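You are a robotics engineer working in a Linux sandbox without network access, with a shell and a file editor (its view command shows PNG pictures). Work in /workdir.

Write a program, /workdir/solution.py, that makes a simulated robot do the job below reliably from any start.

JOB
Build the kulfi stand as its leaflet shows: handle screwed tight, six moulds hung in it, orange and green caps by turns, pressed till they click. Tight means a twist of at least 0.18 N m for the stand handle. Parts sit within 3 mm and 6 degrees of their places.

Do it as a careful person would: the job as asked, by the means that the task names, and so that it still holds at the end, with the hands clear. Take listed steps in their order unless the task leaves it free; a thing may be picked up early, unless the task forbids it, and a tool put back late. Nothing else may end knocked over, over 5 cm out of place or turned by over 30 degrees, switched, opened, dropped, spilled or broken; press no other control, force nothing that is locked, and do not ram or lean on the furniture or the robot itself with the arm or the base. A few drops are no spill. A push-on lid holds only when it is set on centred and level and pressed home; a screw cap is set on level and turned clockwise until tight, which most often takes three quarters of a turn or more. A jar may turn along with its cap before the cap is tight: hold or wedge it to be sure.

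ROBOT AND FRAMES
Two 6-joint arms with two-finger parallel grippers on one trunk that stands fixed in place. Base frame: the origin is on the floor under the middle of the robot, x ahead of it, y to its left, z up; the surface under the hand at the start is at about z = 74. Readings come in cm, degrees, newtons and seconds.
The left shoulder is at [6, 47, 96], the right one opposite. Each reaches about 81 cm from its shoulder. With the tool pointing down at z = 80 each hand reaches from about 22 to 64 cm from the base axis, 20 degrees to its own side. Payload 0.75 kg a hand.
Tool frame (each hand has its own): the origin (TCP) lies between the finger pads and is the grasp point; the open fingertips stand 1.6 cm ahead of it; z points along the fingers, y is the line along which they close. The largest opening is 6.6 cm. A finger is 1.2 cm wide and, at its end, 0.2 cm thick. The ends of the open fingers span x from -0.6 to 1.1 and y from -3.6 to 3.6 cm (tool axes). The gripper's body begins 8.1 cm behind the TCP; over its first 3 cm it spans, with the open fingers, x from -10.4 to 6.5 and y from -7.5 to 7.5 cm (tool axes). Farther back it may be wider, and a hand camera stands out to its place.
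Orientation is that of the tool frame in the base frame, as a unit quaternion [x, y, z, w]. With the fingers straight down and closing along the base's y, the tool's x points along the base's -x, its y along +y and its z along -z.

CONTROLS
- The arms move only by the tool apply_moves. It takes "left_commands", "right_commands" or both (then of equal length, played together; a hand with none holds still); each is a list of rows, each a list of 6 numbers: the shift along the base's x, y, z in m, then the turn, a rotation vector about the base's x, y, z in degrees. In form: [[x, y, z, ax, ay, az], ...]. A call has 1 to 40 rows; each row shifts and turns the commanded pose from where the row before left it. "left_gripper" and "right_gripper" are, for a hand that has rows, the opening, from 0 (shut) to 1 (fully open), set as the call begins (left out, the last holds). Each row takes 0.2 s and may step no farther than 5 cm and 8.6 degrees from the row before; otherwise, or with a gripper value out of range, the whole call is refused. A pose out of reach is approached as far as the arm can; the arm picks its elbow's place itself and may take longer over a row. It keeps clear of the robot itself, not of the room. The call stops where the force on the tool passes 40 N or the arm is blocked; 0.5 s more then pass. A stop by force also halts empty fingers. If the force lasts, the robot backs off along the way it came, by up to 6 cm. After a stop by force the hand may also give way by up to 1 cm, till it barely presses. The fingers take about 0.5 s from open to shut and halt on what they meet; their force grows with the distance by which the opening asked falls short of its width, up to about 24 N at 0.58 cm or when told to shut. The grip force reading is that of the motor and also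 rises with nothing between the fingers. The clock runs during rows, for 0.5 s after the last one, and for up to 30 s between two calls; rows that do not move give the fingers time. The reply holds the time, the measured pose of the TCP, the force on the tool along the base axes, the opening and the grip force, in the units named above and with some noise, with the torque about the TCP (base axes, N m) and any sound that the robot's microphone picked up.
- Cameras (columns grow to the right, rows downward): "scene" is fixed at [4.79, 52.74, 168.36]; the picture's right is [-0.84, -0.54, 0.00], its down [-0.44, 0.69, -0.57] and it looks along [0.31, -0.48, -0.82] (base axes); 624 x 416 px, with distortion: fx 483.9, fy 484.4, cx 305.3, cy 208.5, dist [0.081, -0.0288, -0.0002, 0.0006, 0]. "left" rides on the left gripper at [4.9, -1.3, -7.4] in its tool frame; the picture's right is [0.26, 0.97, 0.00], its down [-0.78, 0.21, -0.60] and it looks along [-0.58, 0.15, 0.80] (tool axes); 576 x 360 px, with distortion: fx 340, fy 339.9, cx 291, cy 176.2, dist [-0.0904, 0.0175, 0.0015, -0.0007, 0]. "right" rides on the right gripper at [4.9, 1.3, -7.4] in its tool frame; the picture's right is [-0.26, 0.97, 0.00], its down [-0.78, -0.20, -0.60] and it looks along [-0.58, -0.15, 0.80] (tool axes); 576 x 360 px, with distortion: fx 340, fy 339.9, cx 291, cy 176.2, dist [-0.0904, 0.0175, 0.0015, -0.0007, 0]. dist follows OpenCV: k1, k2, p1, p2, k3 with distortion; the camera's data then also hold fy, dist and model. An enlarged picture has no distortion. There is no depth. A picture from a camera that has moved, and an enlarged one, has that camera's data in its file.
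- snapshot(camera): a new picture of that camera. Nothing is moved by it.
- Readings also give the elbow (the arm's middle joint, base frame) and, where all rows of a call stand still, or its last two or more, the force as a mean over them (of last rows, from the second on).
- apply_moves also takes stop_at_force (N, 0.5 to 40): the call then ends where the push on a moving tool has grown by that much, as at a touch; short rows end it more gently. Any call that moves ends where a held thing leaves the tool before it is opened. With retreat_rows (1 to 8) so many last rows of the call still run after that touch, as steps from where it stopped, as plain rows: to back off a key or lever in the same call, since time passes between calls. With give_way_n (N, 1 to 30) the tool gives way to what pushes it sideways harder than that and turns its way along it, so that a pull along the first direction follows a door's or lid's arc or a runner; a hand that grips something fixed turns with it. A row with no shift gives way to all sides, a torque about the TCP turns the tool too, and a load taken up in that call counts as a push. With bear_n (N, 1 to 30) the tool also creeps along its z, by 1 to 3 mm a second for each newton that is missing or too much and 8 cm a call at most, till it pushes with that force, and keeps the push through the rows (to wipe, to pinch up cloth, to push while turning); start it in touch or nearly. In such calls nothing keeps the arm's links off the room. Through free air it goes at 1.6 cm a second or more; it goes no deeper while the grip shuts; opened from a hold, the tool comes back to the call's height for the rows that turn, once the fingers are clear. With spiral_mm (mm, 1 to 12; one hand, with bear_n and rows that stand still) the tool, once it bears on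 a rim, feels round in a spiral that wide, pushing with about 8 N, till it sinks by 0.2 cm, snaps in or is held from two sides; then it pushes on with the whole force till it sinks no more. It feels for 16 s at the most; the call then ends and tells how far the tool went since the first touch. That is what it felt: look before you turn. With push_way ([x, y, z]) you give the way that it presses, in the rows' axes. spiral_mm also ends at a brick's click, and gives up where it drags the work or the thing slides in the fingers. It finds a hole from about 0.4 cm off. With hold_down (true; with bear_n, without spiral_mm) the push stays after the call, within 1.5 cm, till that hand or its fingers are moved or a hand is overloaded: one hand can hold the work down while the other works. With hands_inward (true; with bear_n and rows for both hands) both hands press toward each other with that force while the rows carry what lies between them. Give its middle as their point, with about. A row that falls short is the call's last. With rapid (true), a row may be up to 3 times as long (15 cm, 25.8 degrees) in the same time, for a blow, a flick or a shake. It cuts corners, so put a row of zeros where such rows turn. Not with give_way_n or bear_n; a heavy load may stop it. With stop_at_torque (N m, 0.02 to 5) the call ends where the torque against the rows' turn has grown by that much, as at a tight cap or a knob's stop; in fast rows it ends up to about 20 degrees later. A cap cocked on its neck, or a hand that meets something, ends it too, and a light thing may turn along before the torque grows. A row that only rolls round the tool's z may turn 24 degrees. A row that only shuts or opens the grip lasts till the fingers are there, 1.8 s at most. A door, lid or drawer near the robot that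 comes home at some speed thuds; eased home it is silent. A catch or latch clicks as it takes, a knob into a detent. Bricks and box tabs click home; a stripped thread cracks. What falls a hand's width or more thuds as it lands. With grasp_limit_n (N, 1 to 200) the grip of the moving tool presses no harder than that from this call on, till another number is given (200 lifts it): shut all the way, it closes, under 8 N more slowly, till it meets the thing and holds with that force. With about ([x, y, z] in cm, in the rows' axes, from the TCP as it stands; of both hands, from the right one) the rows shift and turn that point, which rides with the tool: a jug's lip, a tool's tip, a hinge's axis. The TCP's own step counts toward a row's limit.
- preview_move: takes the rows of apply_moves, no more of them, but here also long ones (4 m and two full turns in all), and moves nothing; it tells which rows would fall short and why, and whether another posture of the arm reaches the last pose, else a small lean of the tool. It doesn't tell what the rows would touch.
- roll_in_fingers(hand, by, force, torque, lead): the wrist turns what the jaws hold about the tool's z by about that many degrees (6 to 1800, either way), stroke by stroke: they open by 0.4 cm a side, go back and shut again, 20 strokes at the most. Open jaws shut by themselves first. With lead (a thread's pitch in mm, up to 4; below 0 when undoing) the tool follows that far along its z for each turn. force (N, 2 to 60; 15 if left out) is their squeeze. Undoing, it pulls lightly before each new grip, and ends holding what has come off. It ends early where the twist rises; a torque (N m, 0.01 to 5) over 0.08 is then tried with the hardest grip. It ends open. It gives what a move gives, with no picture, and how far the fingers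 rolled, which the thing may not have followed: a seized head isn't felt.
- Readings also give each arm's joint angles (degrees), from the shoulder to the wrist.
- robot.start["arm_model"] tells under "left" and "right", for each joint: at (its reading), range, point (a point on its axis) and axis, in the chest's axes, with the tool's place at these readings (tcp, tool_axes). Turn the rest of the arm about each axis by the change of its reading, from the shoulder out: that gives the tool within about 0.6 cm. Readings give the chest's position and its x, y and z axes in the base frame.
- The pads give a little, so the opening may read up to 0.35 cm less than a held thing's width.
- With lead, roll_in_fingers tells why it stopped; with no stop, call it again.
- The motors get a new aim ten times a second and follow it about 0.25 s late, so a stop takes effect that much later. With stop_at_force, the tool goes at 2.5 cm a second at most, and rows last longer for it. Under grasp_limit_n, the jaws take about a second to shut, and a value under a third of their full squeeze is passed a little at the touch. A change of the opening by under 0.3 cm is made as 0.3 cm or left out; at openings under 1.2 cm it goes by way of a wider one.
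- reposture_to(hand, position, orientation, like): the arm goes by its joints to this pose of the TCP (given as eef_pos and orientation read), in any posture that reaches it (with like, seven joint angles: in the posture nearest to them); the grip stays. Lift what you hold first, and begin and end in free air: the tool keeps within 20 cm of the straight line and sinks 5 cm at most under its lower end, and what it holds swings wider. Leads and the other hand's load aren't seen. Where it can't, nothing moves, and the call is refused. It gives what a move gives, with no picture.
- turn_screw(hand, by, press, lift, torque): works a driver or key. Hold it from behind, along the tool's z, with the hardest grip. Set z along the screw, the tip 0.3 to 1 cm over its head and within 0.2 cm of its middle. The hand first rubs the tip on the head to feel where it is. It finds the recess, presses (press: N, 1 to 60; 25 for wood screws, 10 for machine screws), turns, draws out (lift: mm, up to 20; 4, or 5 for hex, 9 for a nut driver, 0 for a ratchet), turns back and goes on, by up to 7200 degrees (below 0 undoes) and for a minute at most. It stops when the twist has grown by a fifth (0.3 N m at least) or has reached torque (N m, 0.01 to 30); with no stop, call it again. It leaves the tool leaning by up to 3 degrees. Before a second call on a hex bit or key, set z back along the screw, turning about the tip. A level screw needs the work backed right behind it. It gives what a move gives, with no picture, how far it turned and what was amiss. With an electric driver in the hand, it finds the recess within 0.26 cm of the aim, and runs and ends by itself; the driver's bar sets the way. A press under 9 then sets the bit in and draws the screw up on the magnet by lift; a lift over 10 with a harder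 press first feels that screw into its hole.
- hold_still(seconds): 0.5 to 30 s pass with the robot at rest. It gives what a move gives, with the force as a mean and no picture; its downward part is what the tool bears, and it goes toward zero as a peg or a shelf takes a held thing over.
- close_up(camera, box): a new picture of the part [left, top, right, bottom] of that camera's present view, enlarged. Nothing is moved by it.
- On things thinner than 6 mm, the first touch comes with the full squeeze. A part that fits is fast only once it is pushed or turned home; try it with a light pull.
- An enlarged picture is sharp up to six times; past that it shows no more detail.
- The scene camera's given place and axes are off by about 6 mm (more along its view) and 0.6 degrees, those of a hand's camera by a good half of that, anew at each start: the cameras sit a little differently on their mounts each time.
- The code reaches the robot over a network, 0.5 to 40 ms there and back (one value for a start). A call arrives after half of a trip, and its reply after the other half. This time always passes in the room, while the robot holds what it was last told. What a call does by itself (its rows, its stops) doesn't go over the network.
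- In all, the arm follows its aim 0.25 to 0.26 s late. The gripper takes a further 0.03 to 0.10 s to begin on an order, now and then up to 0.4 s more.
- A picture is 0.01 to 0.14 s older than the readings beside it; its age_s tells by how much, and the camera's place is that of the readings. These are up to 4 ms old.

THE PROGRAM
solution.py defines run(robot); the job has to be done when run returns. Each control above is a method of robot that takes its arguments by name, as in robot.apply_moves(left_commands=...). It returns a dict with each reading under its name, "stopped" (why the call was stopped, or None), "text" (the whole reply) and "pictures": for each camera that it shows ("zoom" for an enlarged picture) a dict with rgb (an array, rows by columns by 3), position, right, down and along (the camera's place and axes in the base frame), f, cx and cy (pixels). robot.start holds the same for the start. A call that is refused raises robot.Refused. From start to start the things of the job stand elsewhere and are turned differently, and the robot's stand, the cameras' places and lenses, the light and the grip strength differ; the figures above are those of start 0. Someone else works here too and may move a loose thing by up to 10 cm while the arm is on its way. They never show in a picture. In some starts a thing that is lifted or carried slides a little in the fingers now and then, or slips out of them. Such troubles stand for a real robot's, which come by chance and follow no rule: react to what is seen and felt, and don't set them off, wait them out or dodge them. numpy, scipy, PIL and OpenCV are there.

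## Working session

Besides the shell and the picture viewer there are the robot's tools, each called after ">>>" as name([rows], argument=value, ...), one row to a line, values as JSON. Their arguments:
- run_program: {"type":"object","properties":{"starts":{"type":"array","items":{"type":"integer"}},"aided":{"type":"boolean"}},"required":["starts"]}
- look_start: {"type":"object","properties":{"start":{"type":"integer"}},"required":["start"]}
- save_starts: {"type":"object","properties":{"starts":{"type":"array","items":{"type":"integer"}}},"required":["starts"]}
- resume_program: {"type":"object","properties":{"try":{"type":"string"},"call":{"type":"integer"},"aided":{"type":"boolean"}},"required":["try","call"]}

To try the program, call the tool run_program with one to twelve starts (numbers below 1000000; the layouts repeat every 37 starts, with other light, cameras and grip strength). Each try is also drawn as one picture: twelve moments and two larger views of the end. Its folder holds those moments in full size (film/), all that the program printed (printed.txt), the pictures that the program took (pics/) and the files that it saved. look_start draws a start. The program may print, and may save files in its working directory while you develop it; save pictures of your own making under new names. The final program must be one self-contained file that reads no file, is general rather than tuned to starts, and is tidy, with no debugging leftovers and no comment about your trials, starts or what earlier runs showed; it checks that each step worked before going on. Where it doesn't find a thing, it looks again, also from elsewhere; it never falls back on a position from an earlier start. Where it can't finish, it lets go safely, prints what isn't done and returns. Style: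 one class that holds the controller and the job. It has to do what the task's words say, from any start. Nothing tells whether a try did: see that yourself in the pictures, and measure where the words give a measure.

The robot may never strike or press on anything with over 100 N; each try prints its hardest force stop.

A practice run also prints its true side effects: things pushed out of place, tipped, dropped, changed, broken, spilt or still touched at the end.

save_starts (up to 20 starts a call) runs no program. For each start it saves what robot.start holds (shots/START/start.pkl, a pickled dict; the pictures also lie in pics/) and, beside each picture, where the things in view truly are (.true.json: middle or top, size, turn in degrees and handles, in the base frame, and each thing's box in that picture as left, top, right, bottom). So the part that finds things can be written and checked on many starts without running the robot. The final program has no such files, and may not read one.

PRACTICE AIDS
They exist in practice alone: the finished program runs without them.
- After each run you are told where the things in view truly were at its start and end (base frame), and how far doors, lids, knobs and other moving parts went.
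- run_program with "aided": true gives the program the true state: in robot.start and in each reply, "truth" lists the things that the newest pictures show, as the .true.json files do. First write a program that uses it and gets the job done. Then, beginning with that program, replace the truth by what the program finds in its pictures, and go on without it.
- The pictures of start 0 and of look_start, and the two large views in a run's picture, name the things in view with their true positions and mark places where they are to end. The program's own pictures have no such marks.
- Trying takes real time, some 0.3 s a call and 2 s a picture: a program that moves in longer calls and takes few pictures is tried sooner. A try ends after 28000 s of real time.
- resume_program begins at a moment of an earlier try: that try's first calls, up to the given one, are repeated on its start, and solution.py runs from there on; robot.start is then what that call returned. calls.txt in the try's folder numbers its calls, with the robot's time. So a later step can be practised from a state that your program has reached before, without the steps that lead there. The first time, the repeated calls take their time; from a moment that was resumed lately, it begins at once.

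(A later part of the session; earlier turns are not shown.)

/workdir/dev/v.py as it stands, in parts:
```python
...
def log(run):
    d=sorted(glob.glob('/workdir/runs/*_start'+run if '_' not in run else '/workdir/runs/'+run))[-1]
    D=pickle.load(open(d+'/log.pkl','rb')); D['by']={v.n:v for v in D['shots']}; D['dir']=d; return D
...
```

>>> run_program(starts=[1,0,27,6], aided=true)

```text
start 1: the program ran to its end; ended at 91 s after 98 calls; force stops 0; side effects: none; picture: runs/023_start1/film.png
truly, at the start (base frame, cm): kulfi stand foot middle [34.2, -8.6, 79.1], turned 2.0 degrees; black sleeve middle [55.6, 7.4, 76.9], turned -61.0 degrees; holed disc middle [50.5, -35.1, 75.8], turned -88.0 degrees; kulfi mould middle [41.4, 32.8, 79.1], turned 159.0 degrees; kulfi mould middle [45.0, 25.0, 79.5], turned 90.0 degrees; kulfi mould middle [53.0, 25.0, 79.5], turned 90.0 degrees; kulfi mould middle [28.3, 22.6, 79.1], turned 53.0 degrees; kulfi mould middle [45.0, 17.0, 79.5], turned 90.0 degrees; kulfi mould middle [53.0, 17.0, 79.5], turned 90.0 degrees; stand handle middle [24.0, 17.6, 75.7], turned 129.0 degrees; orange cap middle [24.5, -25.7, 75.3], turned -92.0 degrees; green cap middle [26.6, -46.3, 75.5], turned 120.0 degrees; orange cap middle [25.3, -35.6, 75.4], turned 98.0 degrees; green cap middle [31.2, -21.7, 75.3], turned 5.0 degrees; orange cap middle [37.0, -35.4, 75.6], turned 92.0 degrees; green cap middle [37.2, -43.2, 75.6], turned 92.0 degrees
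truly, at the end (base frame, cm): kulfi stand foot middle [34.2, -8.6, 79.1], turned 2.0 degrees; black sleeve middle [55.6, 7.4, 76.9], turned -61.0 degrees; holed disc middle [50.5, -35.1, 75.8], turned -88.0 degrees; kulfi mould middle [41.4, 32.8, 79.1], turned 159.0 degrees; kulfi mould middle [45.0, 25.0, 79.5], turned 90.0 degrees; kulfi mould middle [53.0, 25.0, 79.5], turned 90.0 degrees; kulfi mould middle [28.3, 22.6, 79.1], turned 53.0 degrees; kulfi mould middle [45.0, 17.0, 79.5], turned 90.0 degrees; kulfi mould middle [53.0, 17.0, 79.5], turned 90.0 degrees; stand handle middle [24.0, 17.6, 75.7], turned 129.0 degrees; orange cap middle [24.5, -25.7, 75.3], turned -92.0 degrees; green cap middle [26.6, -46.3, 75.5], turned 120.0 degrees; orange cap middle [25.3, -35.6, 75.4], turned 98.0 degrees; green cap middle [31.2, -21.7, 75.3], turned 5.0 degrees; orange cap middle [37.0, -35.4, 75.6], turned 92.0 degrees; green cap middle [37.2, -43.2, 75.6], turned 92.0 degrees

start 0: the program ran to its end; ended at 1867 s after 1911 calls; force stops 2, the hardest at 65 N; side effects: tiffin lid was pushed out of place; picture: runs/023_start0/film.png
truly, at the start (base frame, cm): kulfi stand foot middle [49.8, -4.5, 79.1], turned -173.0 degrees; black sleeve middle [33.0, 33.8, 77.7], turned -40.0 degrees; holed disc middle [55.4, -29.9, 75.8], turned -90.0 degrees; kulfi mould middle [41.2, 29.0, 79.5], turned 92.0 degrees; kulfi mould middle [48.2, 41.4, 75.7], turned 170.0 degrees; kulfi mould middle [62.8, 34.2, 78.3], turned -121.0 degrees; kulfi mould middle [41.5, 21.0, 79.5], turned 92.0 degrees; kulfi mould middle [49.5, 21.3, 79.5], turned 92.0 degrees; kulfi mould middle [66.2, 22.9, 75.7], turned 38.0 degrees; stand handle middle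 [34.9, 18.9, 76.1], turned -88.0 degrees; orange cap middle [34.8, -22.0, 75.6], turned 90.0 degrees; green cap middle [34.7, -37.6, 75.6], turned 90.0 degrees; orange cap middle [34.7, -29.8, 75.6], turned 90.0 degrees; green cap middle [42.0, -22.1, 75.6], turned 90.0 degrees; orange cap middle [41.9, -29.9, 75.6], turned 90.0 degrees; green cap middle [41.9, -37.7, 75.6], turned 90.0 degrees
truly, at the end (base frame, cm): kulfi stand foot middle [33.2, 1.0, 79.1], turned 99.0 degrees; black sleeve middle [33.2, 1.1, 78.1], turned -21.0 degrees; holed disc middle [55.4, -29.9, 75.8], turned -90.0 degrees; kulfi mould middle [49.9, 47.4, 75.7], turned -90.0 degrees; kulfi mould middle [36.6, 30.5, 79.5], turned 84.0 degrees; kulfi mould middle [66.4, 22.8, 75.7], turned 39.0 degrees; stand handle middle [29.7, 29.6, 76.1], turned -102.0 degrees; orange cap middle [34.8, -22.0, 75.6], turned 90.0 degrees; green cap middle [34.7, -37.6, 75.6], turned 90.0 degrees; orange cap middle [34.7, -29.8, 75.6], turned 90.0 degrees; green cap middle [42.0, -22.1, 75.6], turned 90.0 degrees; orange cap middle [41.9, -29.9, 75.6], turned 90.0 degrees; green cap middle [41.9, -37.7, 75.6], turned 90.0 degrees; tiffin lid middle [40.1, 51.6, 75.4], turned 75.0 degrees; mould board middle [40.4, 34.1, 77.4], turned -96.0 degrees

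start 27: the program ran to its end; ended at 1819 s after 1598 calls; force stops 4, the hardest at 60 N; side effects: none; picture: runs/023_start27/film.png
truly, at the start (base frame, cm): kulfi stand foot middle [58.2, 9.8, 79.1], turned 35.0 degrees; black sleeve middle [68.9, 49.8, 76.9], turned 80.0 degrees; holed disc middle [58.0, -20.0, 75.8], turned -90.0 degrees; kulfi mould middle [45.8, 39.7, 79.5], turned 90.0 degrees; kulfi mould middle [53.8, 39.7, 79.5], turned 90.0 degrees; kulfi mould middle [70.1, 40.9, 76.0], turned -98.0 degrees; kulfi mould middle [50.1, 24.8, 79.1], turned -166.0 degrees; kulfi mould middle [53.8, 31.7, 79.5], turned 90.0 degrees; kulfi mould middle [62.3, 25.4, 79.1], turned 135.0 degrees; stand handle middle [40.0, 22.0, 75.7], turned -33.0 degrees; orange cap middle [37.1, -6.8, 75.4], turned 114.0 degrees; green cap middle [34.6, -30.3, 75.6], turned 114.0 degrees; orange cap middle [32.0, -16.0, 75.3], turned 57.0 degrees; green cap middle [50.6, -6.7, 75.4], turned 85.0 degrees; orange cap middle [44.5, -20.0, 75.6], turned 90.0 degrees; green cap middle [44.5, -27.8, 75.6], turned 90.0 degrees
truly, at the end (base frame, cm): kulfi stand foot middle [38.2, 6.6, 79.1], turned 74.0 degrees; black sleeve middle [38.2, 6.7, 78.1], turned -28.0 degrees; holed disc middle [58.0, -20.0, 75.8], turned -90.0 degrees; kulfi mould middle [45.8, 39.7, 79.5], turned 90.0 degrees; kulfi mould middle [53.8, 39.7, 79.5], turned 90.0 degrees; kulfi mould middle [70.1, 40.9, 76.0], turned -98.0 degrees; kulfi mould middle [49.8, 24.8, 76.6], turned 157.0 degrees; kulfi mould middle [53.8, 31.7, 79.5], turned 90.0 degrees; kulfi mould middle [62.3, 25.4, 79.1], turned 135.0 degrees; stand handle middle [53.8, 15.7, 75.3], turned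 64.0 degrees; orange cap middle [37.1, -6.8, 75.4], turned 114.0 degrees; green cap middle [34.6, -30.3, 75.6], turned 114.0 degrees; orange cap middle [32.0, -16.0, 75.3], turned 57.0 degrees; green cap middle [50.6, -6.7, 75.4], turned 85.0 degrees; orange cap middle [44.5, -20.0, 75.6], turned 90.0 degrees; green cap middle [44.5, -27.8, 75.6], turned 90.0 degrees

start 6: the program ran to its end; ended at 90 s after 98 calls; force stops 0; side effects: none; picture: runs/023_start6/film.png
truly, at the start (base frame, cm): kulfi stand foot middle [53.9, -7.5, 79.1], turned -174.0 degrees; black sleeve middle [46.1, 38.3, 77.7], turned 111.0 degrees; holed disc middle [53.0, -30.0, 75.8], turned -90.0 degrees; kulfi mould middle [42.0, 30.0, 79.5], turned 90.0 degrees; kulfi mould middle [50.0, 30.0, 79.5], turned 90.0 degrees; kulfi mould middle [58.0, 30.0, 79.5], turned 90.0 degrees; kulfi mould middle [37.3, 12.1, 78.3], turned 165.0 degrees; kulfi mould middle [53.9, 9.8, 76.0], turned 2.0 degrees; kulfi mould middle [58.0, 22.0, 79.5], turned 90.0 degrees; stand handle middle [31.9, 24.1, 76.1], turned -161.0 degrees; orange cap middle [29.6, -17.8, 75.4], turned 169.0 degrees; green cap middle [32.4, -42.3, 75.6], turned -105.0 degrees; orange cap middle [28.0, -30.7, 75.5], turned 19.0 degrees; green cap middle [39.4, -19.1, 75.6], turned 136.0 degrees; orange cap middle [39.5, -30.0, 75.6], turned 90.0 degrees; green cap middle [39.5, -37.8, 75.6], turned 90.0 degrees
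truly, at the end (base frame, cm): kulfi stand foot middle [53.9, -7.5, 79.1], turned -174.0 degrees; black sleeve middle [46.1, 38.3, 77.7], turned 111.0 degrees; holed disc middle [53.0, -30.0, 75.8], turned -90.0 degrees; kulfi mould middle [42.0, 30.0, 79.5], turned 90.0 degrees; kulfi mould middle [50.0, 30.0, 79.5], turned 90.0 degrees; kulfi mould middle [58.0, 30.0, 79.5], turned 90.0 degrees; kulfi mould middle [37.3, 12.1, 78.3], turned 165.0 degrees; kulfi mould middle [53.9, 9.8, 76.0], turned 2.0 degrees; kulfi mould middle [58.0, 22.0, 79.5], turned 90.0 degrees; stand handle middle [31.9, 24.1, 76.1], turned -161.0 degrees; orange cap middle [29.6, -17.8, 75.4], turned 169.0 degrees; green cap middle [32.4, -42.3, 75.6], turned -105.0 degrees; orange cap middle [28.0, -30.7, 75.5], turned 19.0 degrees; green cap middle [39.4, -19.1, 75.6], turned 136.0 degrees; orange cap middle [39.5, -30.0, 75.6], turned 90.0 degrees; green cap middle [39.5, -37.8, 75.6], turned 90.0 degrees
```

```bash
cd /workdir && W=200 ./p 1 023 | tail -14; W=170 ./p 0 023 | grep -v 'measure_hold\| rate\|look_at\|lower' | head -70
```

```text
    rated.append(self.rate(guess, views_of(middle_of(guess), views, 8), replaces))
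                 ~~~~~~~~~^^^^^^^^^^^^^^^^^^^^^^^^^^^^^^^^^^^^^^^^^^^^^^^^^^^^^^^
  File "solution.py", line 2043, in method
    try: r=getattr(KulfiBuilder,name)(s,*a,**kw)
           ~~~~~~~~~~~~~~~~~~~~~~~~~~^^^^^^^^^^^
  File "solution.py", line 1085, in rate
    if not (possible or self.on_rod(found) or replaces and replaces.place == 'fitted'):
                        ~~~~~~~~~~~^^^^^^^
  File "solution.py", line 1098, in on_rod
    foot = self.part_named('foot')
  File "solution.py", line 1103, in part_named
    return next(part for part in self.parts if part.kind == kind)
StopIteration
[98 91s] real 128 s, cpu 30 s
/workdir/runs/023_start0
[98 93s] take_stock = None
[98 93s] stock handle:doubtful
[104 131s] confirm handle[35.19 19.16 76.18] t102.5 = None
[116 147s] candidates handle [handle[33.69 34.16 78.6 ] t0.0, handle[24.69 26.16 75.85] t89.0, handle[24.69 24.66 75.85] t89.0 ..100] [pic107, pic110, pic113 ..4] 60 hand
[122 156s] confirm handle[35.05 18.68 75.72] t88.7 = None
[122 156s] search_for handle[35.05 18.68 75.72] t88.7 [pic107, pic110, pic113 ..4] * = False
[131 168s] candidates handle [handle[35.53 19.46 75.85] t89.0, handle[20.53 28.96 75.85] t89.0, handle[21.03 26.96 75.85] t89.0 ..100] [pic125, pic128, pic131] 60 handle[
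[137 177s] confirm handle[35.43 19.21 76.35] t87.0 = None
[137 177s] search_for handle[35.43 19.21 76.35] t87.0 [pic125, pic128, pic131] * = True
[137 177s] CHECKPOINT stand
[137 177s] > place_foot
[137 177s]  > fetch [foot[50.42 -4.28 79.23] t0.1] [foot[33.53  0.7  79.1 ] t0.0]
[137 177s]   plan_move = plan(0.70 visit(right lean10 tilt10 az26 c0.37 o2.4) -> visit(right lean10 tilt10 az180 c0.21 o2.4))
[137 177s]   > take foot[50.42 -4.28 79.23] t0.1 visit(right lean10 tilt10 az26 c0.37 o2.4)
[149 191s]    grip foot[50.36 -4.47 79.26] t0.2 visit(right lean10 tilt10 az26 c0.37 o2.4) = True
[151 194s]    STOPPED apply_moves stopped in row 9 (right hand): the arm was blocked; the commanded pose is now the measured one
[152 195s]    lift = True
[152 195s]   take = True
[152 195s]  fetch = right
[158 206s]  STOPPED reposture_to stopped (right hand): the arm was blocked; the commanded pose is now the measured one
[160 207s]  bring = visit(right lean10 tilt10 az-60 c0.21 o2.4)
[160 207s]  > put right foot[33.53  0.7  79.1 ] t0.0 2.40
[162 208s]   STOPPED apply_moves stopped in row 4 (right hand): the arm was blocked; the commanded pose is now the measured one
[162 208s]   glide right [33.4   0.94 84.81] * 1.00 = False
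[162 208s]   settle_at right [33.4   0.94 84.81] * = False
[171 215s]   release right 2.40 = pic171
[171 215s]  put = True
[180 229s]  confirm foot[33.69  1.34 79.3 ] t0.0 = None
[180 229s] place_foot = True
[180 229s] CHECKPOINT sleeve
[180 229s] > thread sleeve
[180 229s]  > fetch [sleeve[33.45 34.13 77.84] t0.2] [sleeve[33.69  1.34 78.3 ] t0.0]
[180 229s]   plan_move = plan(0.19 visit(left lean-0 tilt0 az158 c0.09 o3.6) -> visit(left lean-0 tilt0 az120 c0.11 o3.6))
[180 229s]   > take sleeve[33.45 34.13 77.84] t0.2 visit(left lean-0 tilt0 az158 c0.09 o3.6)
[201 247s]    grip sleeve[33.6  34.11 77.78] t2.0 visit(left lean-0 tilt0 az158 c0.09 o3.6) = False
[201 247s]   take = False
[208 255s]   confirm sleeve[33.55 34.13 77.81] t1.5 = None
[208 255s]   plan_move = plan(0.30 visit(left lean-0 tilt2 az59 c0.19 o3.6) -> visit(left lean-0 tilt0 az120 c0.11 o3.6))
[208 255s]   > take sleeve[33.55 34.13 77.81] t1.5 visit(left lean-0 tilt2 az59 c0.19 o3.6)
[231 276s]    grip sleeve[33.46 34.01 77.76] t1.9 visit(left lean-0 tilt2 az59 c0.19 o3.6) = False
[231 276s]   take = False
[238 282s]   confirm sleeve[33.66 34.01 77.82] t1.6 = None
[238 282s]   plan_move = plan(0.32 visit(left lean-0 tilt2 az-161 c0.21 o3.6) -> visit(left lean-0 tilt0 az120 c0.11 o3.6))
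[238 282s]   > take sleeve[33.66 34.01 77.82] t1.6 visit(left lean-0 tilt2 az-161 c0.21 o3.6)
[255 301s]    grip sleeve[33.71 34.14 77.75] t1.2 visit(left lean-0 tilt2 az-161 c0.21 o3.6) = False
[255 301s]   take = False
[262 309s]   confirm sleeve[33.68 34.06 77.8 ] t0.2 = None
[262 309s]   plan_move = plan(0.25 visit(left lean-0 tilt0 az123 c0.14 o3.6) -> visit(left lean-0 tilt0 az120 c0.11 o3.6))
[262 309s]   > take sleeve[33.68 34.06 77.8 ] t0.2 visit(left lean-0 tilt0 az123 c0.14 o3.6)
[283 327s]    grip sleeve[33.71 34.07 77.73] t0.0 visit(left lean-0 tilt0 az123 c0.14 o3.6) = False
[283 327s]   take = False
[290 334s]   confirm sleeve[33.67 34.1  77.78] t0.2 = None
[290 334s]   plan_move = plan(0.58 visit(left lean-0 tilt0 az110 c0.47 o3.6) -> visit(left lean-0 tilt0 az120 c0.11 o3.6))
[290 334s]   > take sleeve[33.67 34.1  77.78] t0.2 visit(left lean-0 tilt0 az110 c0.47 o3.6)
[311 351s]    grip sleeve[33.77 33.99 77.75] t2.0 visit(left lean-0 tilt0 az110 c0.47 o3.6) = False
[311 351s]   take = False
[318 359s]   confirm sleeve[33.66 34.01 77.76] t1.6 = None
[318 359s]   plan_move = plan(0.62 visit(left lean-10 tilt9 az-136 c0.31 o3.6) -> visit(left lean-10 tilt10 az120 c0.18 o3.6))
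[318 359s]   > take sleeve[33.66 34.01 77.76] t1.6 visit(left lean-10 tilt9 az-136 c0.31 o3.6)
[341 381s]    grip sleeve[33.69 34.1  77.78] t0.1 visit(left lean-10 tilt9 az-136 c0.31 o3.6) = False
[341 381s]   take = False
[348 389s]   confirm sleeve[33.67 34.07 77.8 ] t0.2 = None
[348 389s]   plan_move = plan(0.27 visit(left lean-0 tilt0 az-178 c0.16 o3.6) -> visit(left lean-0 tilt0 az120 c0.11 o3.6))
[348 389s]   > take sleeve[33.67 34.07 77.8 ] t0.2 visit(left lean-0 tilt0 az-178 c0.16 o3.6)
[371 408s]    grip sleeve[33.76 34.12 77.77] t1.8 visit(left lean-0 tilt0 az-178 c0.16 o3.6) = False
[371 408s]   take = False
[378 416s]   confirm sleeve[33.66 34.07 77.81] t0.1 = None
[378 416s]   plan_move = plan(0.40 visit(left lean-0 tilt0 az-137 c0.29 o3.6) -> visit(left lean-0 tilt0 az120 c0.11 o3.6))
[378 416s]   > take sleeve[33.66 34.07 77.81] t0.1 visit(left lean-0 tilt0 az-137 c0.29 o3.6)
```

```bash
cd /workdir && cat dev/c.py; python3 dev/c.py 023_start0 146 162 right 2>&1 | cut -c1-230 | head -20;  python3 dev/c.py 023_start0 183 201 left 2>&1 | cut -c1-230 | head -20
```

```text
from v import *
D=log(sys.argv[1])
for c in D['calls']:
    if int(sys.argv[2])<=c['n']<=int(sys.argv[3]) and 'left_eef_pos' in c['reply']:
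        h=sys.argv[4] if len(sys.argv)>4 else 'left'; k=int(h=='right'); r=c['reply']
        print(c['n'],r['time_s'],c['kw'],'aim',c['aims'][k],'q',c['qs'][k],r[h+'_eef_pos'],'F',r[h+'_contact_force'],'g',r[h+'_finger_gap'])
146 188.5 {} aim [  43.58   51.9    44.08   -0.45   76.71 -156.59] q [  43.51   54.31   43.17   -0.39   75.5  -156.61] [49.65, -5.75, 84.88] F [-4.8, -3.4, 1.1] g 2.42
148 190.3 {} aim [  43.34   53.82   42.68   -0.38   75.17 -156.5 ] q [  43.42   56.4    43.22   -0.33   73.45 -156.58] [49.87, -5.63, 82.74] F [-5.7, -5.0, 1.2] g 2.42
149 191.4 {'grasp_limit_n': 200, 'right_gripper': 0.0} aim [  43.25   56.13   42.32   -0.28   73.14 -156.74] q [  43.41   56.35   43.35   -0.17   73.14 -156.87] [49.89, -5.56, 82.73] F [-3.8, -3.2, 2.0] g 0.77
151 193.9 {} aim [  43.25   56.13   42.32   -0.28   73.14 -156.74] q [  43.38   57.11   38.2     0.15   80.08 -157.28] [49.52, -5.8, 84.54] F [-0.3, 0.4, -7.8] g 0.77
152 195.1 {'right_gripper': 0.0} aim [  43.38   57.11   38.2     0.15   80.08 -157.28] q [  43.36   57.13   38.41    0.21   79.95 -157.31] [49.49, -5.83, 84.41] F [0.0, 0.2, -6.5] g 0.77
155 198.8 {} aim [  43.38   57.11   38.2     0.15   80.08 -157.28] q [  43.37   57.15   38.36    0.21   79.97 -157.3 ] [49.49, -5.82, 84.41] F [0.1, -0.2, -6.3] g 0.77
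157 204.5 {} aim [  43.38   57.11   38.2     0.15   80.08 -157.28] q [ 62.11  56.07  38.    -6.68  96.57 -53.6 ] [33.53, 0.07, 86.12] F [11.7, 19.9, -12.0] g 0.77
158 205.6 {'hand': 'right', 'position': [np.float64(33.51955646655561), np.float64(0.5668304476613955), np.float64(91.47598498838327)], 'like': [np.float64(61.89063420709436), np.float64(46.64856550554041), np.float64(0.0), np.flo
159 206.7 {'right_gripper': 0.0} aim [ 62.21  56.08  42.22  -5.81  93.93 -53.07] q [ 62.16  56.02  42.51  -5.71  93.68 -53.1 ] [32.83, -0.46, 83.89] F [-3.0, -7.3, -8.2] g 0.77
162 208.5 {} aim [ 62.21  56.08  42.22  -5.81  93.93 -53.07] q [ 62.34  56.11  42.88  -6.86  90.95 -52.38] [33.39, 0.12, 83.5] F [1.0, 0.8, -6.4] g 0.77
183 236.5 {'left_gripper': 0.5454545454545455} aim [ 23.87  -1.06 126.54   4.24  52.73   2.23] q [ 24.26   3.32 125.53   2.92  52.83   3.46] [33.49, 33.72, 86.81] F [4.9, -2.6, 0.6] g 3.6
186 237.9 {} aim [ 23.87  -1.06 126.54   4.24  52.73   2.23] q [ 25.38   7.4  129.09   0.75  44.07   6.09] [33.27, 33.86, 83.22] F [1.1, 0.3, 1.5] g 3.6
189 239.0 {} aim [ 25.48   4.5  130.36   1.72  43.71   5.11] q [ 24.82   7.48 131.4    1.63  39.76   5.39] [33.13, 34.05, 82.37] F [1.7, -0.8, 2.6] g 3.6
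191 239.9 {} aim [ 24.79   4.64 132.51   2.83  39.71   4.09] q [ 25.47   7.57 131.2    1.5   40.48   5.45] [32.88, 33.82, 82.39] F [-3.6, 2.8, -0.9] g 3.6
193 240.9 {} aim [ 25.4    4.56 131.65   3.05  40.71   3.78] q [ 24.88   7.55 131.16   2.11  40.22   4.75] [33.08, 33.92, 82.42] F [-1.6, 1.9, 1.0] g 3.6
195 242.7 {} aim [ 24.79   4.41 131.69   3.4   39.9    3.4 ] q [ 25.3   13.76 131.3    0.46  35.46   6.62] [33.05, 34.11, 79.12] F [-0.6, 0.7, 1.0] g 3.6
197 244.1 {} aim [ 25.33  10.77 132.48   1.83  35.28   5.08] q [ 24.9   13.97 131.13   0.86  35.83   6.01] [33.05, 34.25, 79.06] F [1.0, -0.9, -2.5] g 3.6
199 245.4 {} aim [ 24.72   9.37 132.28   2.37  35.85   4.53] q [ 25.09  10.6  129.18   1.2   40.01   5.86] [33.84, 33.67, 81.48] F [-0.2, 0.5, -3.1] g 3.6
201 247.0 {} aim [ 25.05   5.96 129.66   2.59  40.48   4.35] q [ 25.63   4.89 126.86   1.03  51.01   6.19] [32.89, 33.79, 85.43] F [-0.5, -0.1, -3.2] g 3.6
```

```bash
cd /workdir && W=150 ./p 0 023 | grep 'STOPPED\|PREVIEW\|SHORT\|HEARD\|CHECKPOINT\|make_room\|None$' | grep -v 'confirm' | head -40; W=150 ./p 27 023 | grep 'STOPPED\|PREVIEW\|SHORT\|HEARD\|CHECKPOINT\|make_room\|None$' | grep -v 'confirm' | head -30
```

```text
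[98 93s] take_stock = None
[137 177s] CHECKPOINT stand
[151 194s]    STOPPED apply_moves stopped in row 9 (right hand): the arm was blocked; the commanded pose is now the measured one
[158 206s]  STOPPED reposture_to stopped (right hand): the arm was blocked; the commanded pose is now the measured one
[162 208s]   STOPPED apply_moves stopped in row 4 (right hand): the arm was blocked; the commanded pose is now the measured one
[180 229s] CHECKPOINT sleeve
[405 435s]  fetch = None
[405 435s] CHECKPOINT sleeve
[635 646s]  fetch = None
[635 646s] > make_room [sleeve[33.75 34.03 77.72] t0.4]
[724 751s]   plan_move = None
[724 751s]  fetch = None
[724 751s] make_room = False
[724 751s] CHECKPOINT sleeve
[947 978s]  fetch = None
[947 978s] CHECKPOINT sleeve
[1177 1192s]  fetch = None
[1177 1192s] > make_room [sleeve[34.46 33.86 77.75] t1.9]
[1177 1192s] make_room = False
[1177 1192s] CHECKPOINT sleeve
[1407 1380s]  fetch = None
[1407 1380s] CHECKPOINT sleeve
[1637 1588s]  fetch = None
[1637 1588s] > make_room [sleeve[34.44 33.57 77.81] t4.0]
[1637 1588s] make_room = False
[1637 1588s] CHECKPOINT sleeve
[1811 1760s]    STOPPED apply_moves stopped in row 3 (left hand): the force on the tool passed its limit at 65 N (the readings are from after the stop
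[1813 1762s]    STOPPED apply_moves stopped in row 6 (left hand): the force on the tool passed its limit at 48 N (the readings are from after the stop
[1911 1868s] CHECKPOINT sleeve
[98 91s] take_stock = None
[98 91s] CHECKPOINT stand
[112 135s]    STOPPED apply_moves stopped in row 9 (left hand): the arm was blocked; the commanded pose is now the measured one
[116 138s]  STOPPED apply_moves stopped in row 5 (left hand): the arm was blocked; the commanded pose is now the measured one
[120 140s]  STOPPED apply_moves stopped in row 6 (left hand): the arm was blocked; the commanded pose is now the measured one
[124 143s]  STOPPED apply_moves stopped in row 6 (left hand): the arm was blocked; the commanded pose is now the measured one
[126 144s]  bring = None
[130 148s]  STOPPED apply_moves stopped in row 7 (left hand): the arm was blocked; the commanded pose is now the measured one
[134 151s]  STOPPED apply_moves stopped in row 7 (left hand): the arm was blocked; the commanded pose is now the measured one
[138 154s]  STOPPED apply_moves stopped in row 5 (left hand): the arm was blocked; the commanded pose is now the measured one
[140 155s]  bring = None
[144 158s]  STOPPED apply_moves stopped in row 6 (left hand): the arm was blocked; the commanded pose is now the measured one
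[148 160s]  STOPPED apply_moves stopped in row 5 (left hand): the arm was blocked; the commanded pose is now the measured one
[152 163s]  STOPPED apply_moves stopped in row 6 (left hand): the arm was blocked; the commanded pose is now the measured one
[154 164s]  bring = None
[162 169s] CHECKPOINT stand
[187 198s]  STOPPED apply_moves stopped in row 4 (left hand): the arm was blocked; the commanded pose is now the measured one
[191 201s]  STOPPED apply_moves stopped in row 6 (left hand): the arm was blocked; the commanded pose is now the measured one
[195 203s]  STOPPED apply_moves stopped in row 6 (left hand): the arm was blocked; the commanded pose is now the measured one
[197 204s]  bring = None
[201 208s]  STOPPED apply_moves stopped in row 8 (left hand): the arm was blocked; the commanded pose is now the measured one
[205 211s]  STOPPED apply_moves stopped in row 6 (left hand): the arm was blocked; the commanded pose is now the measured one
[209 214s]  STOPPED apply_moves stopped in row 4 (left hand): the arm was blocked; the commanded pose is now the measured one
[211 215s]  bring = None
[227 225s] > make_room [foot[39.37  9.3  79.45] t0.2]
[255 250s] make_room = True
[255 250s] CHECKPOINT stand
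[269 261s]    STOPPED apply_moves stopped in row 9 (left hand): the arm was blocked; the commanded pose is now the measured one
[292 281s] CHECKPOINT sleeve
[399 363s]  bring = None
```

```bash
cd /workdir && python3 dev/c.py 023_start0 148 162 left 2>&1 | sed 's/{.*} aim/aim/' | cut -c1-150 | head -7;  W=190 ./p 0 023 | awk -F'[][ ]' '$2>=1780 && $2<=1830' | head -24;  python3 dev/c.py 023_start0 1806 1815 left | cut -c1-200
```

```text
148 190.3 aim [ 60.3    0.5  131.38 -23.35  34.12  79.28] q [ 60.16   2.1  131.36 -23.37  34.4   79.65] [26.66, 19.99, 86.24] F [3.4, -4.5, -0.8] g 6.
149 191.4 aim [ 60.3    0.5  131.38 -23.35  34.12  79.28] q [ 60.16   2.1  131.36 -23.37  34.4   79.65] [26.66, 19.99, 86.24] F [2.9, -4.5, -1.3] g 6.
151 193.9 aim [ 60.3    0.5  131.38 -23.35  34.12  79.28] q [ 60.16   2.1  131.36 -23.37  34.4   79.65] [26.66, 19.99, 86.24] F [0.1, -0.2, 0.0] g 6.6
152 195.1 aim [ 60.3    0.5  131.38 -23.35  34.12  79.28] q [ 60.16   2.1  131.36 -23.37  34.4   79.65] [26.66, 19.99, 86.24] F [0.4, -0.4, 0.2] g 6.6
155 198.8 aim [ 60.3    0.5  131.38 -23.35  34.12  79.28] q [ -4.21 -24.77 100.57  -1.03  99.7    0.63] [29.44, 49.08, 113.18] F [-0.5, 0.1, -3.6] g 6
157 204.5 aim [ -5.09 -26.15  99.01   0.24 100.41  -0.25] q [ -4.21 -24.77 100.57  -1.03  99.7    0.63] [29.44, 49.08, 113.18] F [-0.7, 0.5, -4.1] g 6
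158 205.6 aim [ -5.09 -26.15  99.01   0.24 100.41  -0.25] q [ -4.31 -24.77 100.54  -0.91  99.72   0.66] [29.44, 49.08, 113.19] F [-1.6, -0.1, 1.1] g 6
[1791 1735s]   look_at [34.58 33.71 74.8 ] 30 4 [36, 42] [10, 25, 40] = [pic1782, pic1785, pic1788 ..4]
[1791 1735s]   candidates sleeve [sleeve[31.58 32.71 77.3 ] t0.0, sleeve[31.58 32.71 77.3 ] t0.0, sleeve[24.58 44.71 75.4 ] t90.0 ..100] [pic1782, pic1785, pic1788 ..4] 60 sleeve[34.58 33.71
[1797 1743s]   look_at [31.52 32.93 77.83] 5.00 = [pic1794, pic1797]
[1797 1743s]   rate = sleeve[31.42 33.02 77.74] t0.3 s0.49 r0.87 d0.03 off[  1.32 -11.38   0.04] tilt0
[1797 1743s]   confirm sleeve[31.42 33.02 77.74] t0.3 = None
[1797 1743s]   search_for sleeve[31.42 33.02 77.74] t0.3 [pic1782, pic1785, pic1788 ..4] * = True
[1797 1743s]   plan_move = plan(1.07 visit(left lean-5 tilt5 az22 c0.36 o3.6) -> visit(left lean-5 tilt5 az120 c0.14 o3.6))
[1797 1743s]   > take sleeve[31.42 33.02 77.74] t0.3 visit(left lean-5 tilt5 az22 c0.36 o3.6)
[1803 1755s]    rate = sleeve[31.3  32.71 78.19] t1.4 s0.20 r0.18 d0.24 off[  1.2  -11.69   0.49] tilt0
[1811 1760s]    STOPPED apply_moves stopped in row 3 (left hand): the force on the tool passed its limit at 65 N (the readings are from after the stop); the commanded pose is now the measure
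[1811 1760s]    glide left [31.24 32.95 80.36] * 0.50 = False
[1813 1762s]    STOPPED apply_moves stopped in row 6 (left hand): the force on the tool passed its limit at 48 N (the readings are from after the stop); the commanded pose is now the measure
[1813 1762s]    glide left [31.24 32.95 80.36] * 0.50 = False
[1817 1765s]    grip sleeve[31.42 33.02 77.74] t0.3 visit(left lean-5 tilt5 az22 c0.36 o3.6) = False
[1817 1765s]   take = False
[1825 1772s]   look_at [31.42 33.02 77.74] 5.00 = [pic1822, pic1825]
[1825 1772s]   rate = sleeve[31.78 32.85 78.1 ] t1.4 s0.12 r0.10 d0.03 off[  1.38 -11.15   0.4 ] tilt0
[1825 1772s]   confirm sleeve[31.42 33.02 77.74] t0.3 = None
1807 1757.5 {} aim [  26.03    7.19  131.34    9.35   44.98 -135.04] q [  25.31    7.57  131.11    8.91   43.29 -135.24] [31.44, 32.62, 82.54] F [3.0, 0.8, 14.2] g 3.64
1809 1758.5 {} aim [  25.97    7.62  130.29    9.42   47.78 -134.55] q [  25.47    7.67  130.93    9.13   44.86 -134.91] [30.96, 32.63, 82.58] F [3.3, -0.6, 14.5] g 3.67
1811 1759.6 {} aim [  26.14    7.76  130.26    9.49   49.4  -134.44] q [  25.94    7.58  131.07    8.56   43.99 -135.26] [31.1, 32.49, 82.55] F [0.1, 1.0, 4.0] g 3.57
1813 1761.8 {} aim [  25.94    7.58  131.07    8.56   43.99 -135.26] q [  25.4     7.59  131.28   10.43   42.06 -135.76] [31.6, 32.16, 82.5] F [-2.0, 0.8, 5.6] g 3.39
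1815 1763.2 {} aim [  25.4     7.59  131.28   10.43   42.06 -135.76] q [  25.07    3.08  129.81    9.74   46.86 -134.71] [31.96, 32.13, 85.37] F [-0.6, 0.8, -3.6] g 3.46
```

```bash
cd /workdir && W=170 ./p 27 023 | awk -F'[][ ]' '$2>=292 && $2<=520' | grep -v 'look_at' | head -60
```

```text
[292 281s]  rate = foot[38.05  6.43 79.39] t0.2 s0.85 r2.00 d0.02 off[-0.05 -0.17  0.29] tilt0
[292 281s]  confirm foot[38.05  6.43 79.39] t0.2 = None
[292 281s] place_foot = True
[292 281s] CHECKPOINT sleeve
[292 281s] > thread sleeve
[292 281s]  > fetch [sleeve[68.99 49.65 77.14] t0.6] [sleeve[38.04  6.43 78.39] t0.0]
[292 281s]   plan_move = plan(0.78 visit(left lean-20 tilt21 az-173 c0.27 o3.6) -> visit(left lean-20 tilt20 az120 c0.27 o3.6))
[292 281s]   > take sleeve[68.99 49.65 77.14] t0.6 visit(left lean-20 tilt21 az-173 c0.27 o3.6)
[296 288s]    rate = sleeve[69.13 49.69 77.01] t0.8 s0.82 r1.33 d0.11 off[ 0.23 -0.11  0.11] tilt0
[299 290s]    rate = sleeve[69.09 49.68 77.06] t0.6 s0.80 r1.39 d0.05 off[ 0.19 -0.12  0.16] tilt0
[304 294s]    grip sleeve[69.09 49.68 77.06] t0.6 visit(left lean-20 tilt21 az-173 c0.27 o3.6) = True
[306 296s]    lift = True
[306 296s]   take = True
[306 296s]  fetch = left
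[307 296s]  measure_hold = sleeve[68.99 49.67 81.51] t0.4 s0.90 d0.05 off[ 0.09 -0.23  0.21] tilt0
[310 303s]  measure_hold = sleeve[38.04  6.18 90.22] t0.5 s0.86 d0.05 off[ 0.04 -0.22  0.32] tilt1
[310 303s]  bring = visit(left lean-21 tilt21 az120 c0.27 o3.6)
[318 316s]  measure_stand = True
[318 316s]  measure_hold = sleeve[37.98  6.26 89.83] t1.0 s0.84 d0.03 off[-0.02 -0.14 -0.07] tilt1
[318 316s]  sight = [pic313, pic318]
[332 325s]  lower [38.16  6.46 82.97]  = 1.00 F [ 0.  -0.4 10.1]
[344 331s]  lower [38.4   6.46 82.97]  = 1.05 F [-1.7  0.2 11.7]
[352 336s]  lower [38.04  6.66 82.97]  = 1.08 F [ 1.3 -1.3 14. ]
[364 343s]  lower [38.04  6.25 82.97]  = 0.89 F [ 2.7 -3.5  7.2]
[378 350s]  lower [38.28  6.66 82.97]  = 1.04 F [ 0.3  0.  10.7]
[384 354s]  lower [37.92  6.46 82.97]  = 1.01 F [-0.3 -0.8 12.5]
[396 361s]  lower [38.28  6.25 82.97]  = 0.97 F [-1.6  1.3 10.1]
[398 363s]  slip_over left [38.16  6.46 84.17] 1.00 = False
[398 363s] thread = False
[398 363s] > set_down left [sleeve[51.1   1.46 75.  ] t90.0, sleeve[51.1   1.46 75.  ] t90.0, sleeve[51.1   1.46 75.  ] t90.0 ..48]
[399 363s]  measure_hold = sleeve[37.98  6.71 90.96] t15.5 s0.77 d0.05 off[ 0.08 -0.29  0.66] tilt16
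[399 363s]  bring = None
[399 363s] set_down = False
[399 363s] > set_down left [sleeve[51.1   1.46 75.  ] t90.0, sleeve[51.1   1.46 75.  ] t90.0, sleeve[51.1   1.46 75.  ] t90.0 ..48]
[400 363s]  measure_hold = sleeve[37.97  6.71 90.98] t15.5 s0.77 d0.05 off[ 0.07 -0.29  0.58] tilt16
[400 363s]  bring = None
[400 363s] set_down = False
[402 367s] STOPPED apply_moves stopped in row 13 (left hand): the force on the tool changed by as much as was asked; the commanded pose now lies on the row's line, as far
[402 367s] glide left [38.21  6.25 79.1 ] * 0.40 = False
[408 371s] release left 3.04 = pic408
[408 371s] CHECKPOINT sleeve
[408 371s] > thread sleeve
[408 371s]  > fetch [sleeve[38.25  6.33 87.72] t14.5] [sleeve[38.16  6.46 78.07] t0.0]
[420 389s]   rate = sleeve[37.87  6.6  86.39] t14.6 s0.09 r0.00 d0.06 off[ 4.87 -8.6  11.09] tilt95
[420 389s]   confirm sleeve[38.25  6.33 87.72] t14.5 = None
[432 403s]   candidates sleeve [sleeve[32.75 14.83 75.4 ] t90.0, sleeve[52.75 16.83 75.4 ] t90.0, sleeve[24.75  1.33 75.4 ] t90.0 ..100] [pic423, pic426, pic429 ..4] 60 s
[438 410s]   rate = sleeve[32.96 15.07 75.52] t95.1 s0.84 r1.51 d0.03 off[-0.04 -0.13  0.22] tilt95
[438 410s]   confirm sleeve[32.96 15.07 75.52] t95.1 = None
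[438 410s]   search_for sleeve[32.96 15.07 75.52] t95.1 [pic423, pic426, pic429 ..4] * = True
[438 410s]   plan_move = plan(3.17 visit(left lean-60 tilt38 az-53 c0.98 o3.1) -> visit(left lean-60 tilt60 az75 c0.66 o3.6))
[438 410s]   > take sleeve[32.96 15.07 75.52] t95.1 visit(left lean-60 tilt38 az-53 c0.98 o3.1)
[442 416s]    rate = sleeve[32.86 14.84 75.19] t99.5 s0.87 r1.46 d0.11 off[-0.14 -0.36 -0.11] tilt95
[445 417s]    rate = sleeve[32.84 14.88 75.22] t96.5 s0.87 r1.52 d0.06 off[-0.16 -0.32 -0.08] tilt95
[457 425s]    grip sleeve[32.84 14.88 75.22] t96.5 visit(left lean-60 tilt38 az-53 c0.98 o3.1) = False
[457 425s]   take = False
[464 432s]   rate = sleeve[32.96 15.08 75.5 ] t95.0 s0.89 r1.59 d0.03 off[-0.04 -0.12  0.2 ] tilt95
[464 432s]   confirm sleeve[32.96 15.08 75.5 ] t95.0 = None
[464 432s]   plan_move = plan(4.02 visit(left lean-70 tilt29 az-57 c1.89 o3.1) -> visit(left lean-70 tilt70 az90 c0.99 o3.6))
[464 432s]   > take sleeve[32.96 15.08 75.5 ] t95.0 visit(left lean-70 tilt29 az-57 c1.89 o3.1)
[468 438s]    rate = sleeve[32.85 14.95 75.19] t95.8 s0.94 r1.48 d0.16 off[-0.15 -0.25 -0.11] tilt95
```

```bash
cd /workdir && W=150 ./p 0 023 | awk -F'[][ ]' '$2>=1660 && $2<=1780' | grep -v 'look_at\| rate' | tail -28; W=150 ./p 0 023 | awk -F'[][ ]' '$2>=635 && $2<=724' | grep -v 'look_at\| rate\|confirm' | head -24
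```

```text
[1667 1611s]    grip sleeve[34.6  33.81 77.77] t2.5 visit(left lean5 tilt6 az-172 c0.47 o3.6) = False
[1667 1611s]   take = False
[1674 1618s]   confirm sleeve[34.48 33.74 77.79] t0.1 = None
[1674 1618s]   plan_move = plan(1.41 visit(left lean5 tilt5 az118 c0.40 o3.6) -> visit(left lean5 tilt5 az120 c0.15 o3.6))
[1674 1618s]   > take sleeve[34.48 33.74 77.79] t0.1 visit(left lean5 tilt5 az118 c0.40 o3.6)
[1691 1634s]    grip sleeve[34.65 33.7  77.79] t3.3 visit(left lean5 tilt5 az118 c0.40 o3.6) = False
[1691 1634s]   take = False
[1698 1642s]   confirm sleeve[34.54 33.74 77.79] t0.2 = None
[1698 1642s]   plan_move = plan(0.78 visit(left lean-10 tilt10 az-180 c0.48 o3.6) -> visit(left lean-10 tilt10 az120 c0.18 o3.6))
[1698 1642s]   > take sleeve[34.54 33.74 77.79] t0.2 visit(left lean-10 tilt10 az-180 c0.48 o3.6)
[1719 1662s]    grip sleeve[34.58 33.75 77.77] t0.2 visit(left lean-10 tilt10 az-180 c0.48 o3.6) = False
[1719 1662s]   take = False
[1726 1670s]   confirm sleeve[34.5  33.74 77.81] t0.1 = None
[1726 1670s]   plan_move = plan(0.20 visit(left lean-0 tilt0 az128 c0.10 o3.6) -> visit(left lean-0 tilt0 az120 c0.11 o3.6))
[1726 1670s]   > take sleeve[34.5  33.74 77.81] t0.1 visit(left lean-0 tilt0 az128 c0.10 o3.6)
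[1747 1689s]    grip sleeve[34.63 33.69 77.76] t2.0 visit(left lean-0 tilt0 az128 c0.10 o3.6) = False
[1747 1689s]   take = False
[1754 1697s]   confirm sleeve[34.58 33.71 77.81] t1.6 = None
[1754 1697s]   plan_move = plan(1.11 visit(left lean-10 tilt12 az168 c0.50 o3.6) -> visit(left lean-10 tilt10 az120 c0.18 o3.6))
[1754 1697s]   > take sleeve[34.58 33.71 77.81] t1.6 visit(left lean-10 tilt12 az168 c0.50 o3.6)
[1772 1712s]    grip sleeve[34.58 33.71 77.81] t1.6 visit(left lean-10 tilt12 az168 c0.50 o3.6) = False
[1772 1712s]   take = False
[1779 1719s]   confirm sleeve[34.58 33.71 77.81] t1.6 = None
[635 646s]    grip sleeve[33.75 34.03 77.72] t0.4 visit(left lean-5 tilt5 az72 c0.22 o3.6) = False
[635 646s]   take = False
[635 646s]  fetch = None
[635 646s] thread = False
[635 646s] > make_room [sleeve[33.75 34.03 77.72] t0.4]
[635 646s]  > fetch [mould[41.81 29.33 79.74] t1.1] [mould[49.8  29.62 79.49] t0.0, mould[58.08 21.91 79.46] t0.0, mould[57.79 29.91 79.46] t0.0 ..51]
[635 646s]   plan_move = plan(0.16 visit(left lean-0 tilt1 az160 c0.08 o5.8) -> visit(left lean-0 tilt0 az165 c0.08 o5.8))
[635 646s]   > take mould[41.81 29.33 79.74] t1.1 visit(left lean-0 tilt1 az160 c0.08 o5.8)
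[654 662s]    grip mould[41.83 29.32 79.77] t1.1 visit(left lean-0 tilt1 az160 c0.08 o5.8) = False
[654 662s]   take = False
[654 662s]   candidates mould [] [] 60 mould[41.83 29.32 79.77] t1.1 = []
[654 662s]   search_for mould[41.83 29.32 79.77] t1.1 [] * = False
[654 662s]   candidates mould [] [] 60 mould[41.83 29.32 79.77] t1.1 = []
[654 662s]   search_for mould[41.83 29.32 79.77] t1.1 [] * = False
[664 676s]   candidates mould [mould[30.03 16.96 76.  ] t82.0, mould[42.03 21.46 79.3 ] t0.0, mould[29.53 30.46 76.  ] t82.0 ..100] [pic658, pic661, p
[670 686s]   search_for mould[37.22 29.29 75.47] t79.4 [pic658, pic661, pic664] * = False
[679 698s]   candidates mould [mould[42.03 36.96 76.  ] t82.0, mould[39.03 36.96 76.  ] t82.0, mould[30.53 34.46 76.  ] t82.0 ..100] [pic673, pic676, 
[697 721s]   search_for mould[31.75 62.99 75.64] t90.7 [pic673, pic676, pic679] * = False
[706 735s]   candidates mould [mould[72.53  8.96 76.  ] t82.0, mould[72.53 12.96 76.  ] t82.0, mould[73.03 18.96 76.  ] t82.0 ..100] [pic700, pic703, 
[724 751s]   search_for mould[75.47  9.64 76.  ] t97.3 [pic700, pic703, pic706] * = True
[724 751s]   plan_move = None
[724 751s]  fetch = None
[724 751s] make_room = False
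[724 751s] CHECKPOINT sleeve
```

View /workdir/runs/023_start0/film.png

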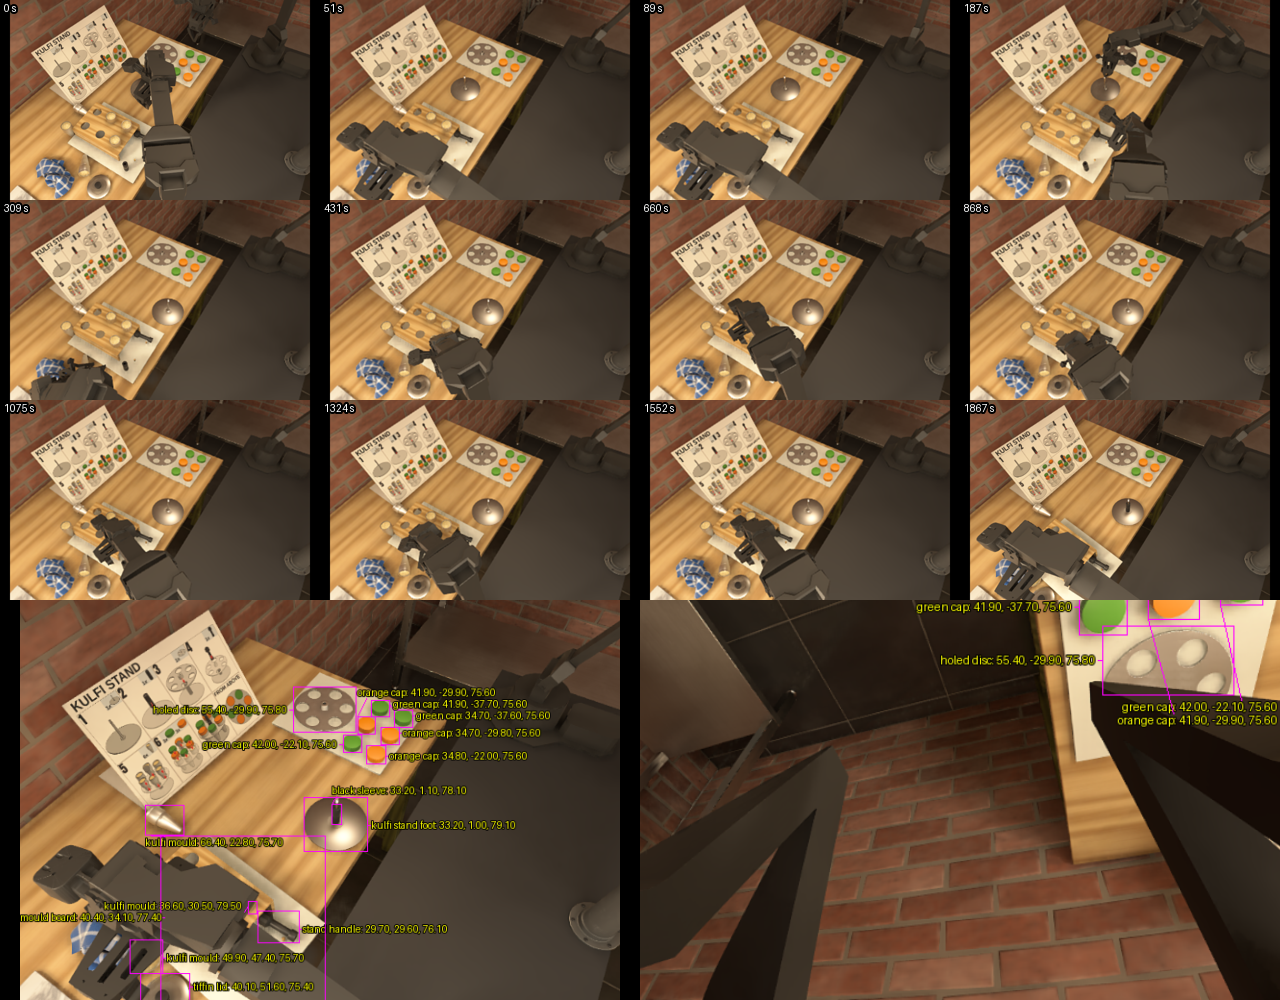

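```bash
cd /workdir && cat > dev/tr.py <<'E'
"""tr.py RUN a b NAME: true place of things in pictures a..b"""
from v import *
D=log(sys.argv[1]); last=None
for v in D['shots']:
    if int(sys.argv[2])<=v.n<=int(sys.argv[3]):
        s=[(t['name'][-8:],t['centre'],t.get('yaw'),t.get('tilt')) for t in v.truth if 'centre' in t and any(k in t['name'] for k in sys.argv[4:])]
        if s and s!=last: print(v.n,s); last=s
E
python3 dev/tr.py 023_start0 1500 1800 sleeve board | tail -8; python3 dev/c.py 023_start0 1754 1785 left | sed 's/{.*} aim.*\] q /q /' | cut -c1-150
```

```text
1500 [('k sleeve', [34.0, 33.4, 77.7], -50.0, 0)]
1758 [('k sleeve', [31.1, 32.5, 77.7], -47.0, 0)]
1776 [('k sleeve', [31.0, 32.6, 77.7], -46.0, 0)]
1797 [('k sleeve', [30.1, 44.4, 77.7], -55.0, 0)]
1756 1701.3 q [ 26.07  -4.28 134.98  -1.1   40.44  18.44] [32.67, 34.23, 87.04] F [5.5, -1.3, -0.4] g 6.61
1757 1702.2 q [ 26.28  -4.24 134.94  -1.66  40.47  18.71] [32.69, 34.24, 87.04] F [3.0, -0.9, -0.2] g 3.6
1760 1704.1 q [ 26.04   5.75 135.91  -2.91  29.42  20.87] [33.8, 33.97, 81.97] F [1.1, -0.2, 2.8] g 3.6
1762 1705.0 q [ 25.95   5.05 136.97  -2.31  29.17  20.4 ] [33.28, 34.16, 81.95] F [4.1, -1.9, -2.1] g 3.6
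1764 1706.2 q [ 26.06   2.8  137.48  -1.85  28.7   19.76] [33.5, 33.9, 82.97] F [4.1, -2.1, -1.1] g 3.6
1766 1708.0 q [ 26.05  10.25 136.47  -3.64  25.03  21.76] [33.72, 34.05, 79.59] F [-3.5, 1.2, 2.3] g 3.6
1768 1709.3 q [ 25.76  10.45 136.43  -3.87  24.54  21.46] [33.92, 34.15, 79.52] F [0.0, -0.2, -2.0] g 3.6
1770 1710.7 q [ 25.69   6.65 136.31  -2.76  28.83  20.43] [33.57, 34.25, 81.37] F [1.3, 0.4, -4.0] g 3.6
1772 1712.3 q [ 26.53  -1.38 134.56  -2.3   39.89  19.58] [32.69, 34.25, 85.76] F [-0.9, 0.7, -3.9] g 3.6
1774 1713.7 q [ 32.59  -7.11 134.04  -2.5   53.12  17.65] [28.46, 33.47, 88.5] F [-0.6, 0.8, -4.0] g 3.6
1775 1714.7 q [ 32.7   -7.36 134.    -2.49  53.16  17.75] [28.47, 33.4, 88.63] F [0.4, -0.6, -2.8] g 6.61
1778 1719.0 q [  2.83  49.03  69.93  33.66 111.52  71.65] [44.36, 34.78, 86.62] F [-7.7, -0.9, 1.5] g 6.61
1781 1721.0 q [ -3.04  24.9   79.52  35.61 101.65  77.65] [45.8, 37.69, 98.8] F [7.3, 1.1, -0.3] g 6.61
1784 1725.7 q [ 68.2  -16.03 130.56 -13.67  77.26  53.63] [18.05, 29.29, 94.96] F [1.7, -3.7, 1.3] g 6.61
```

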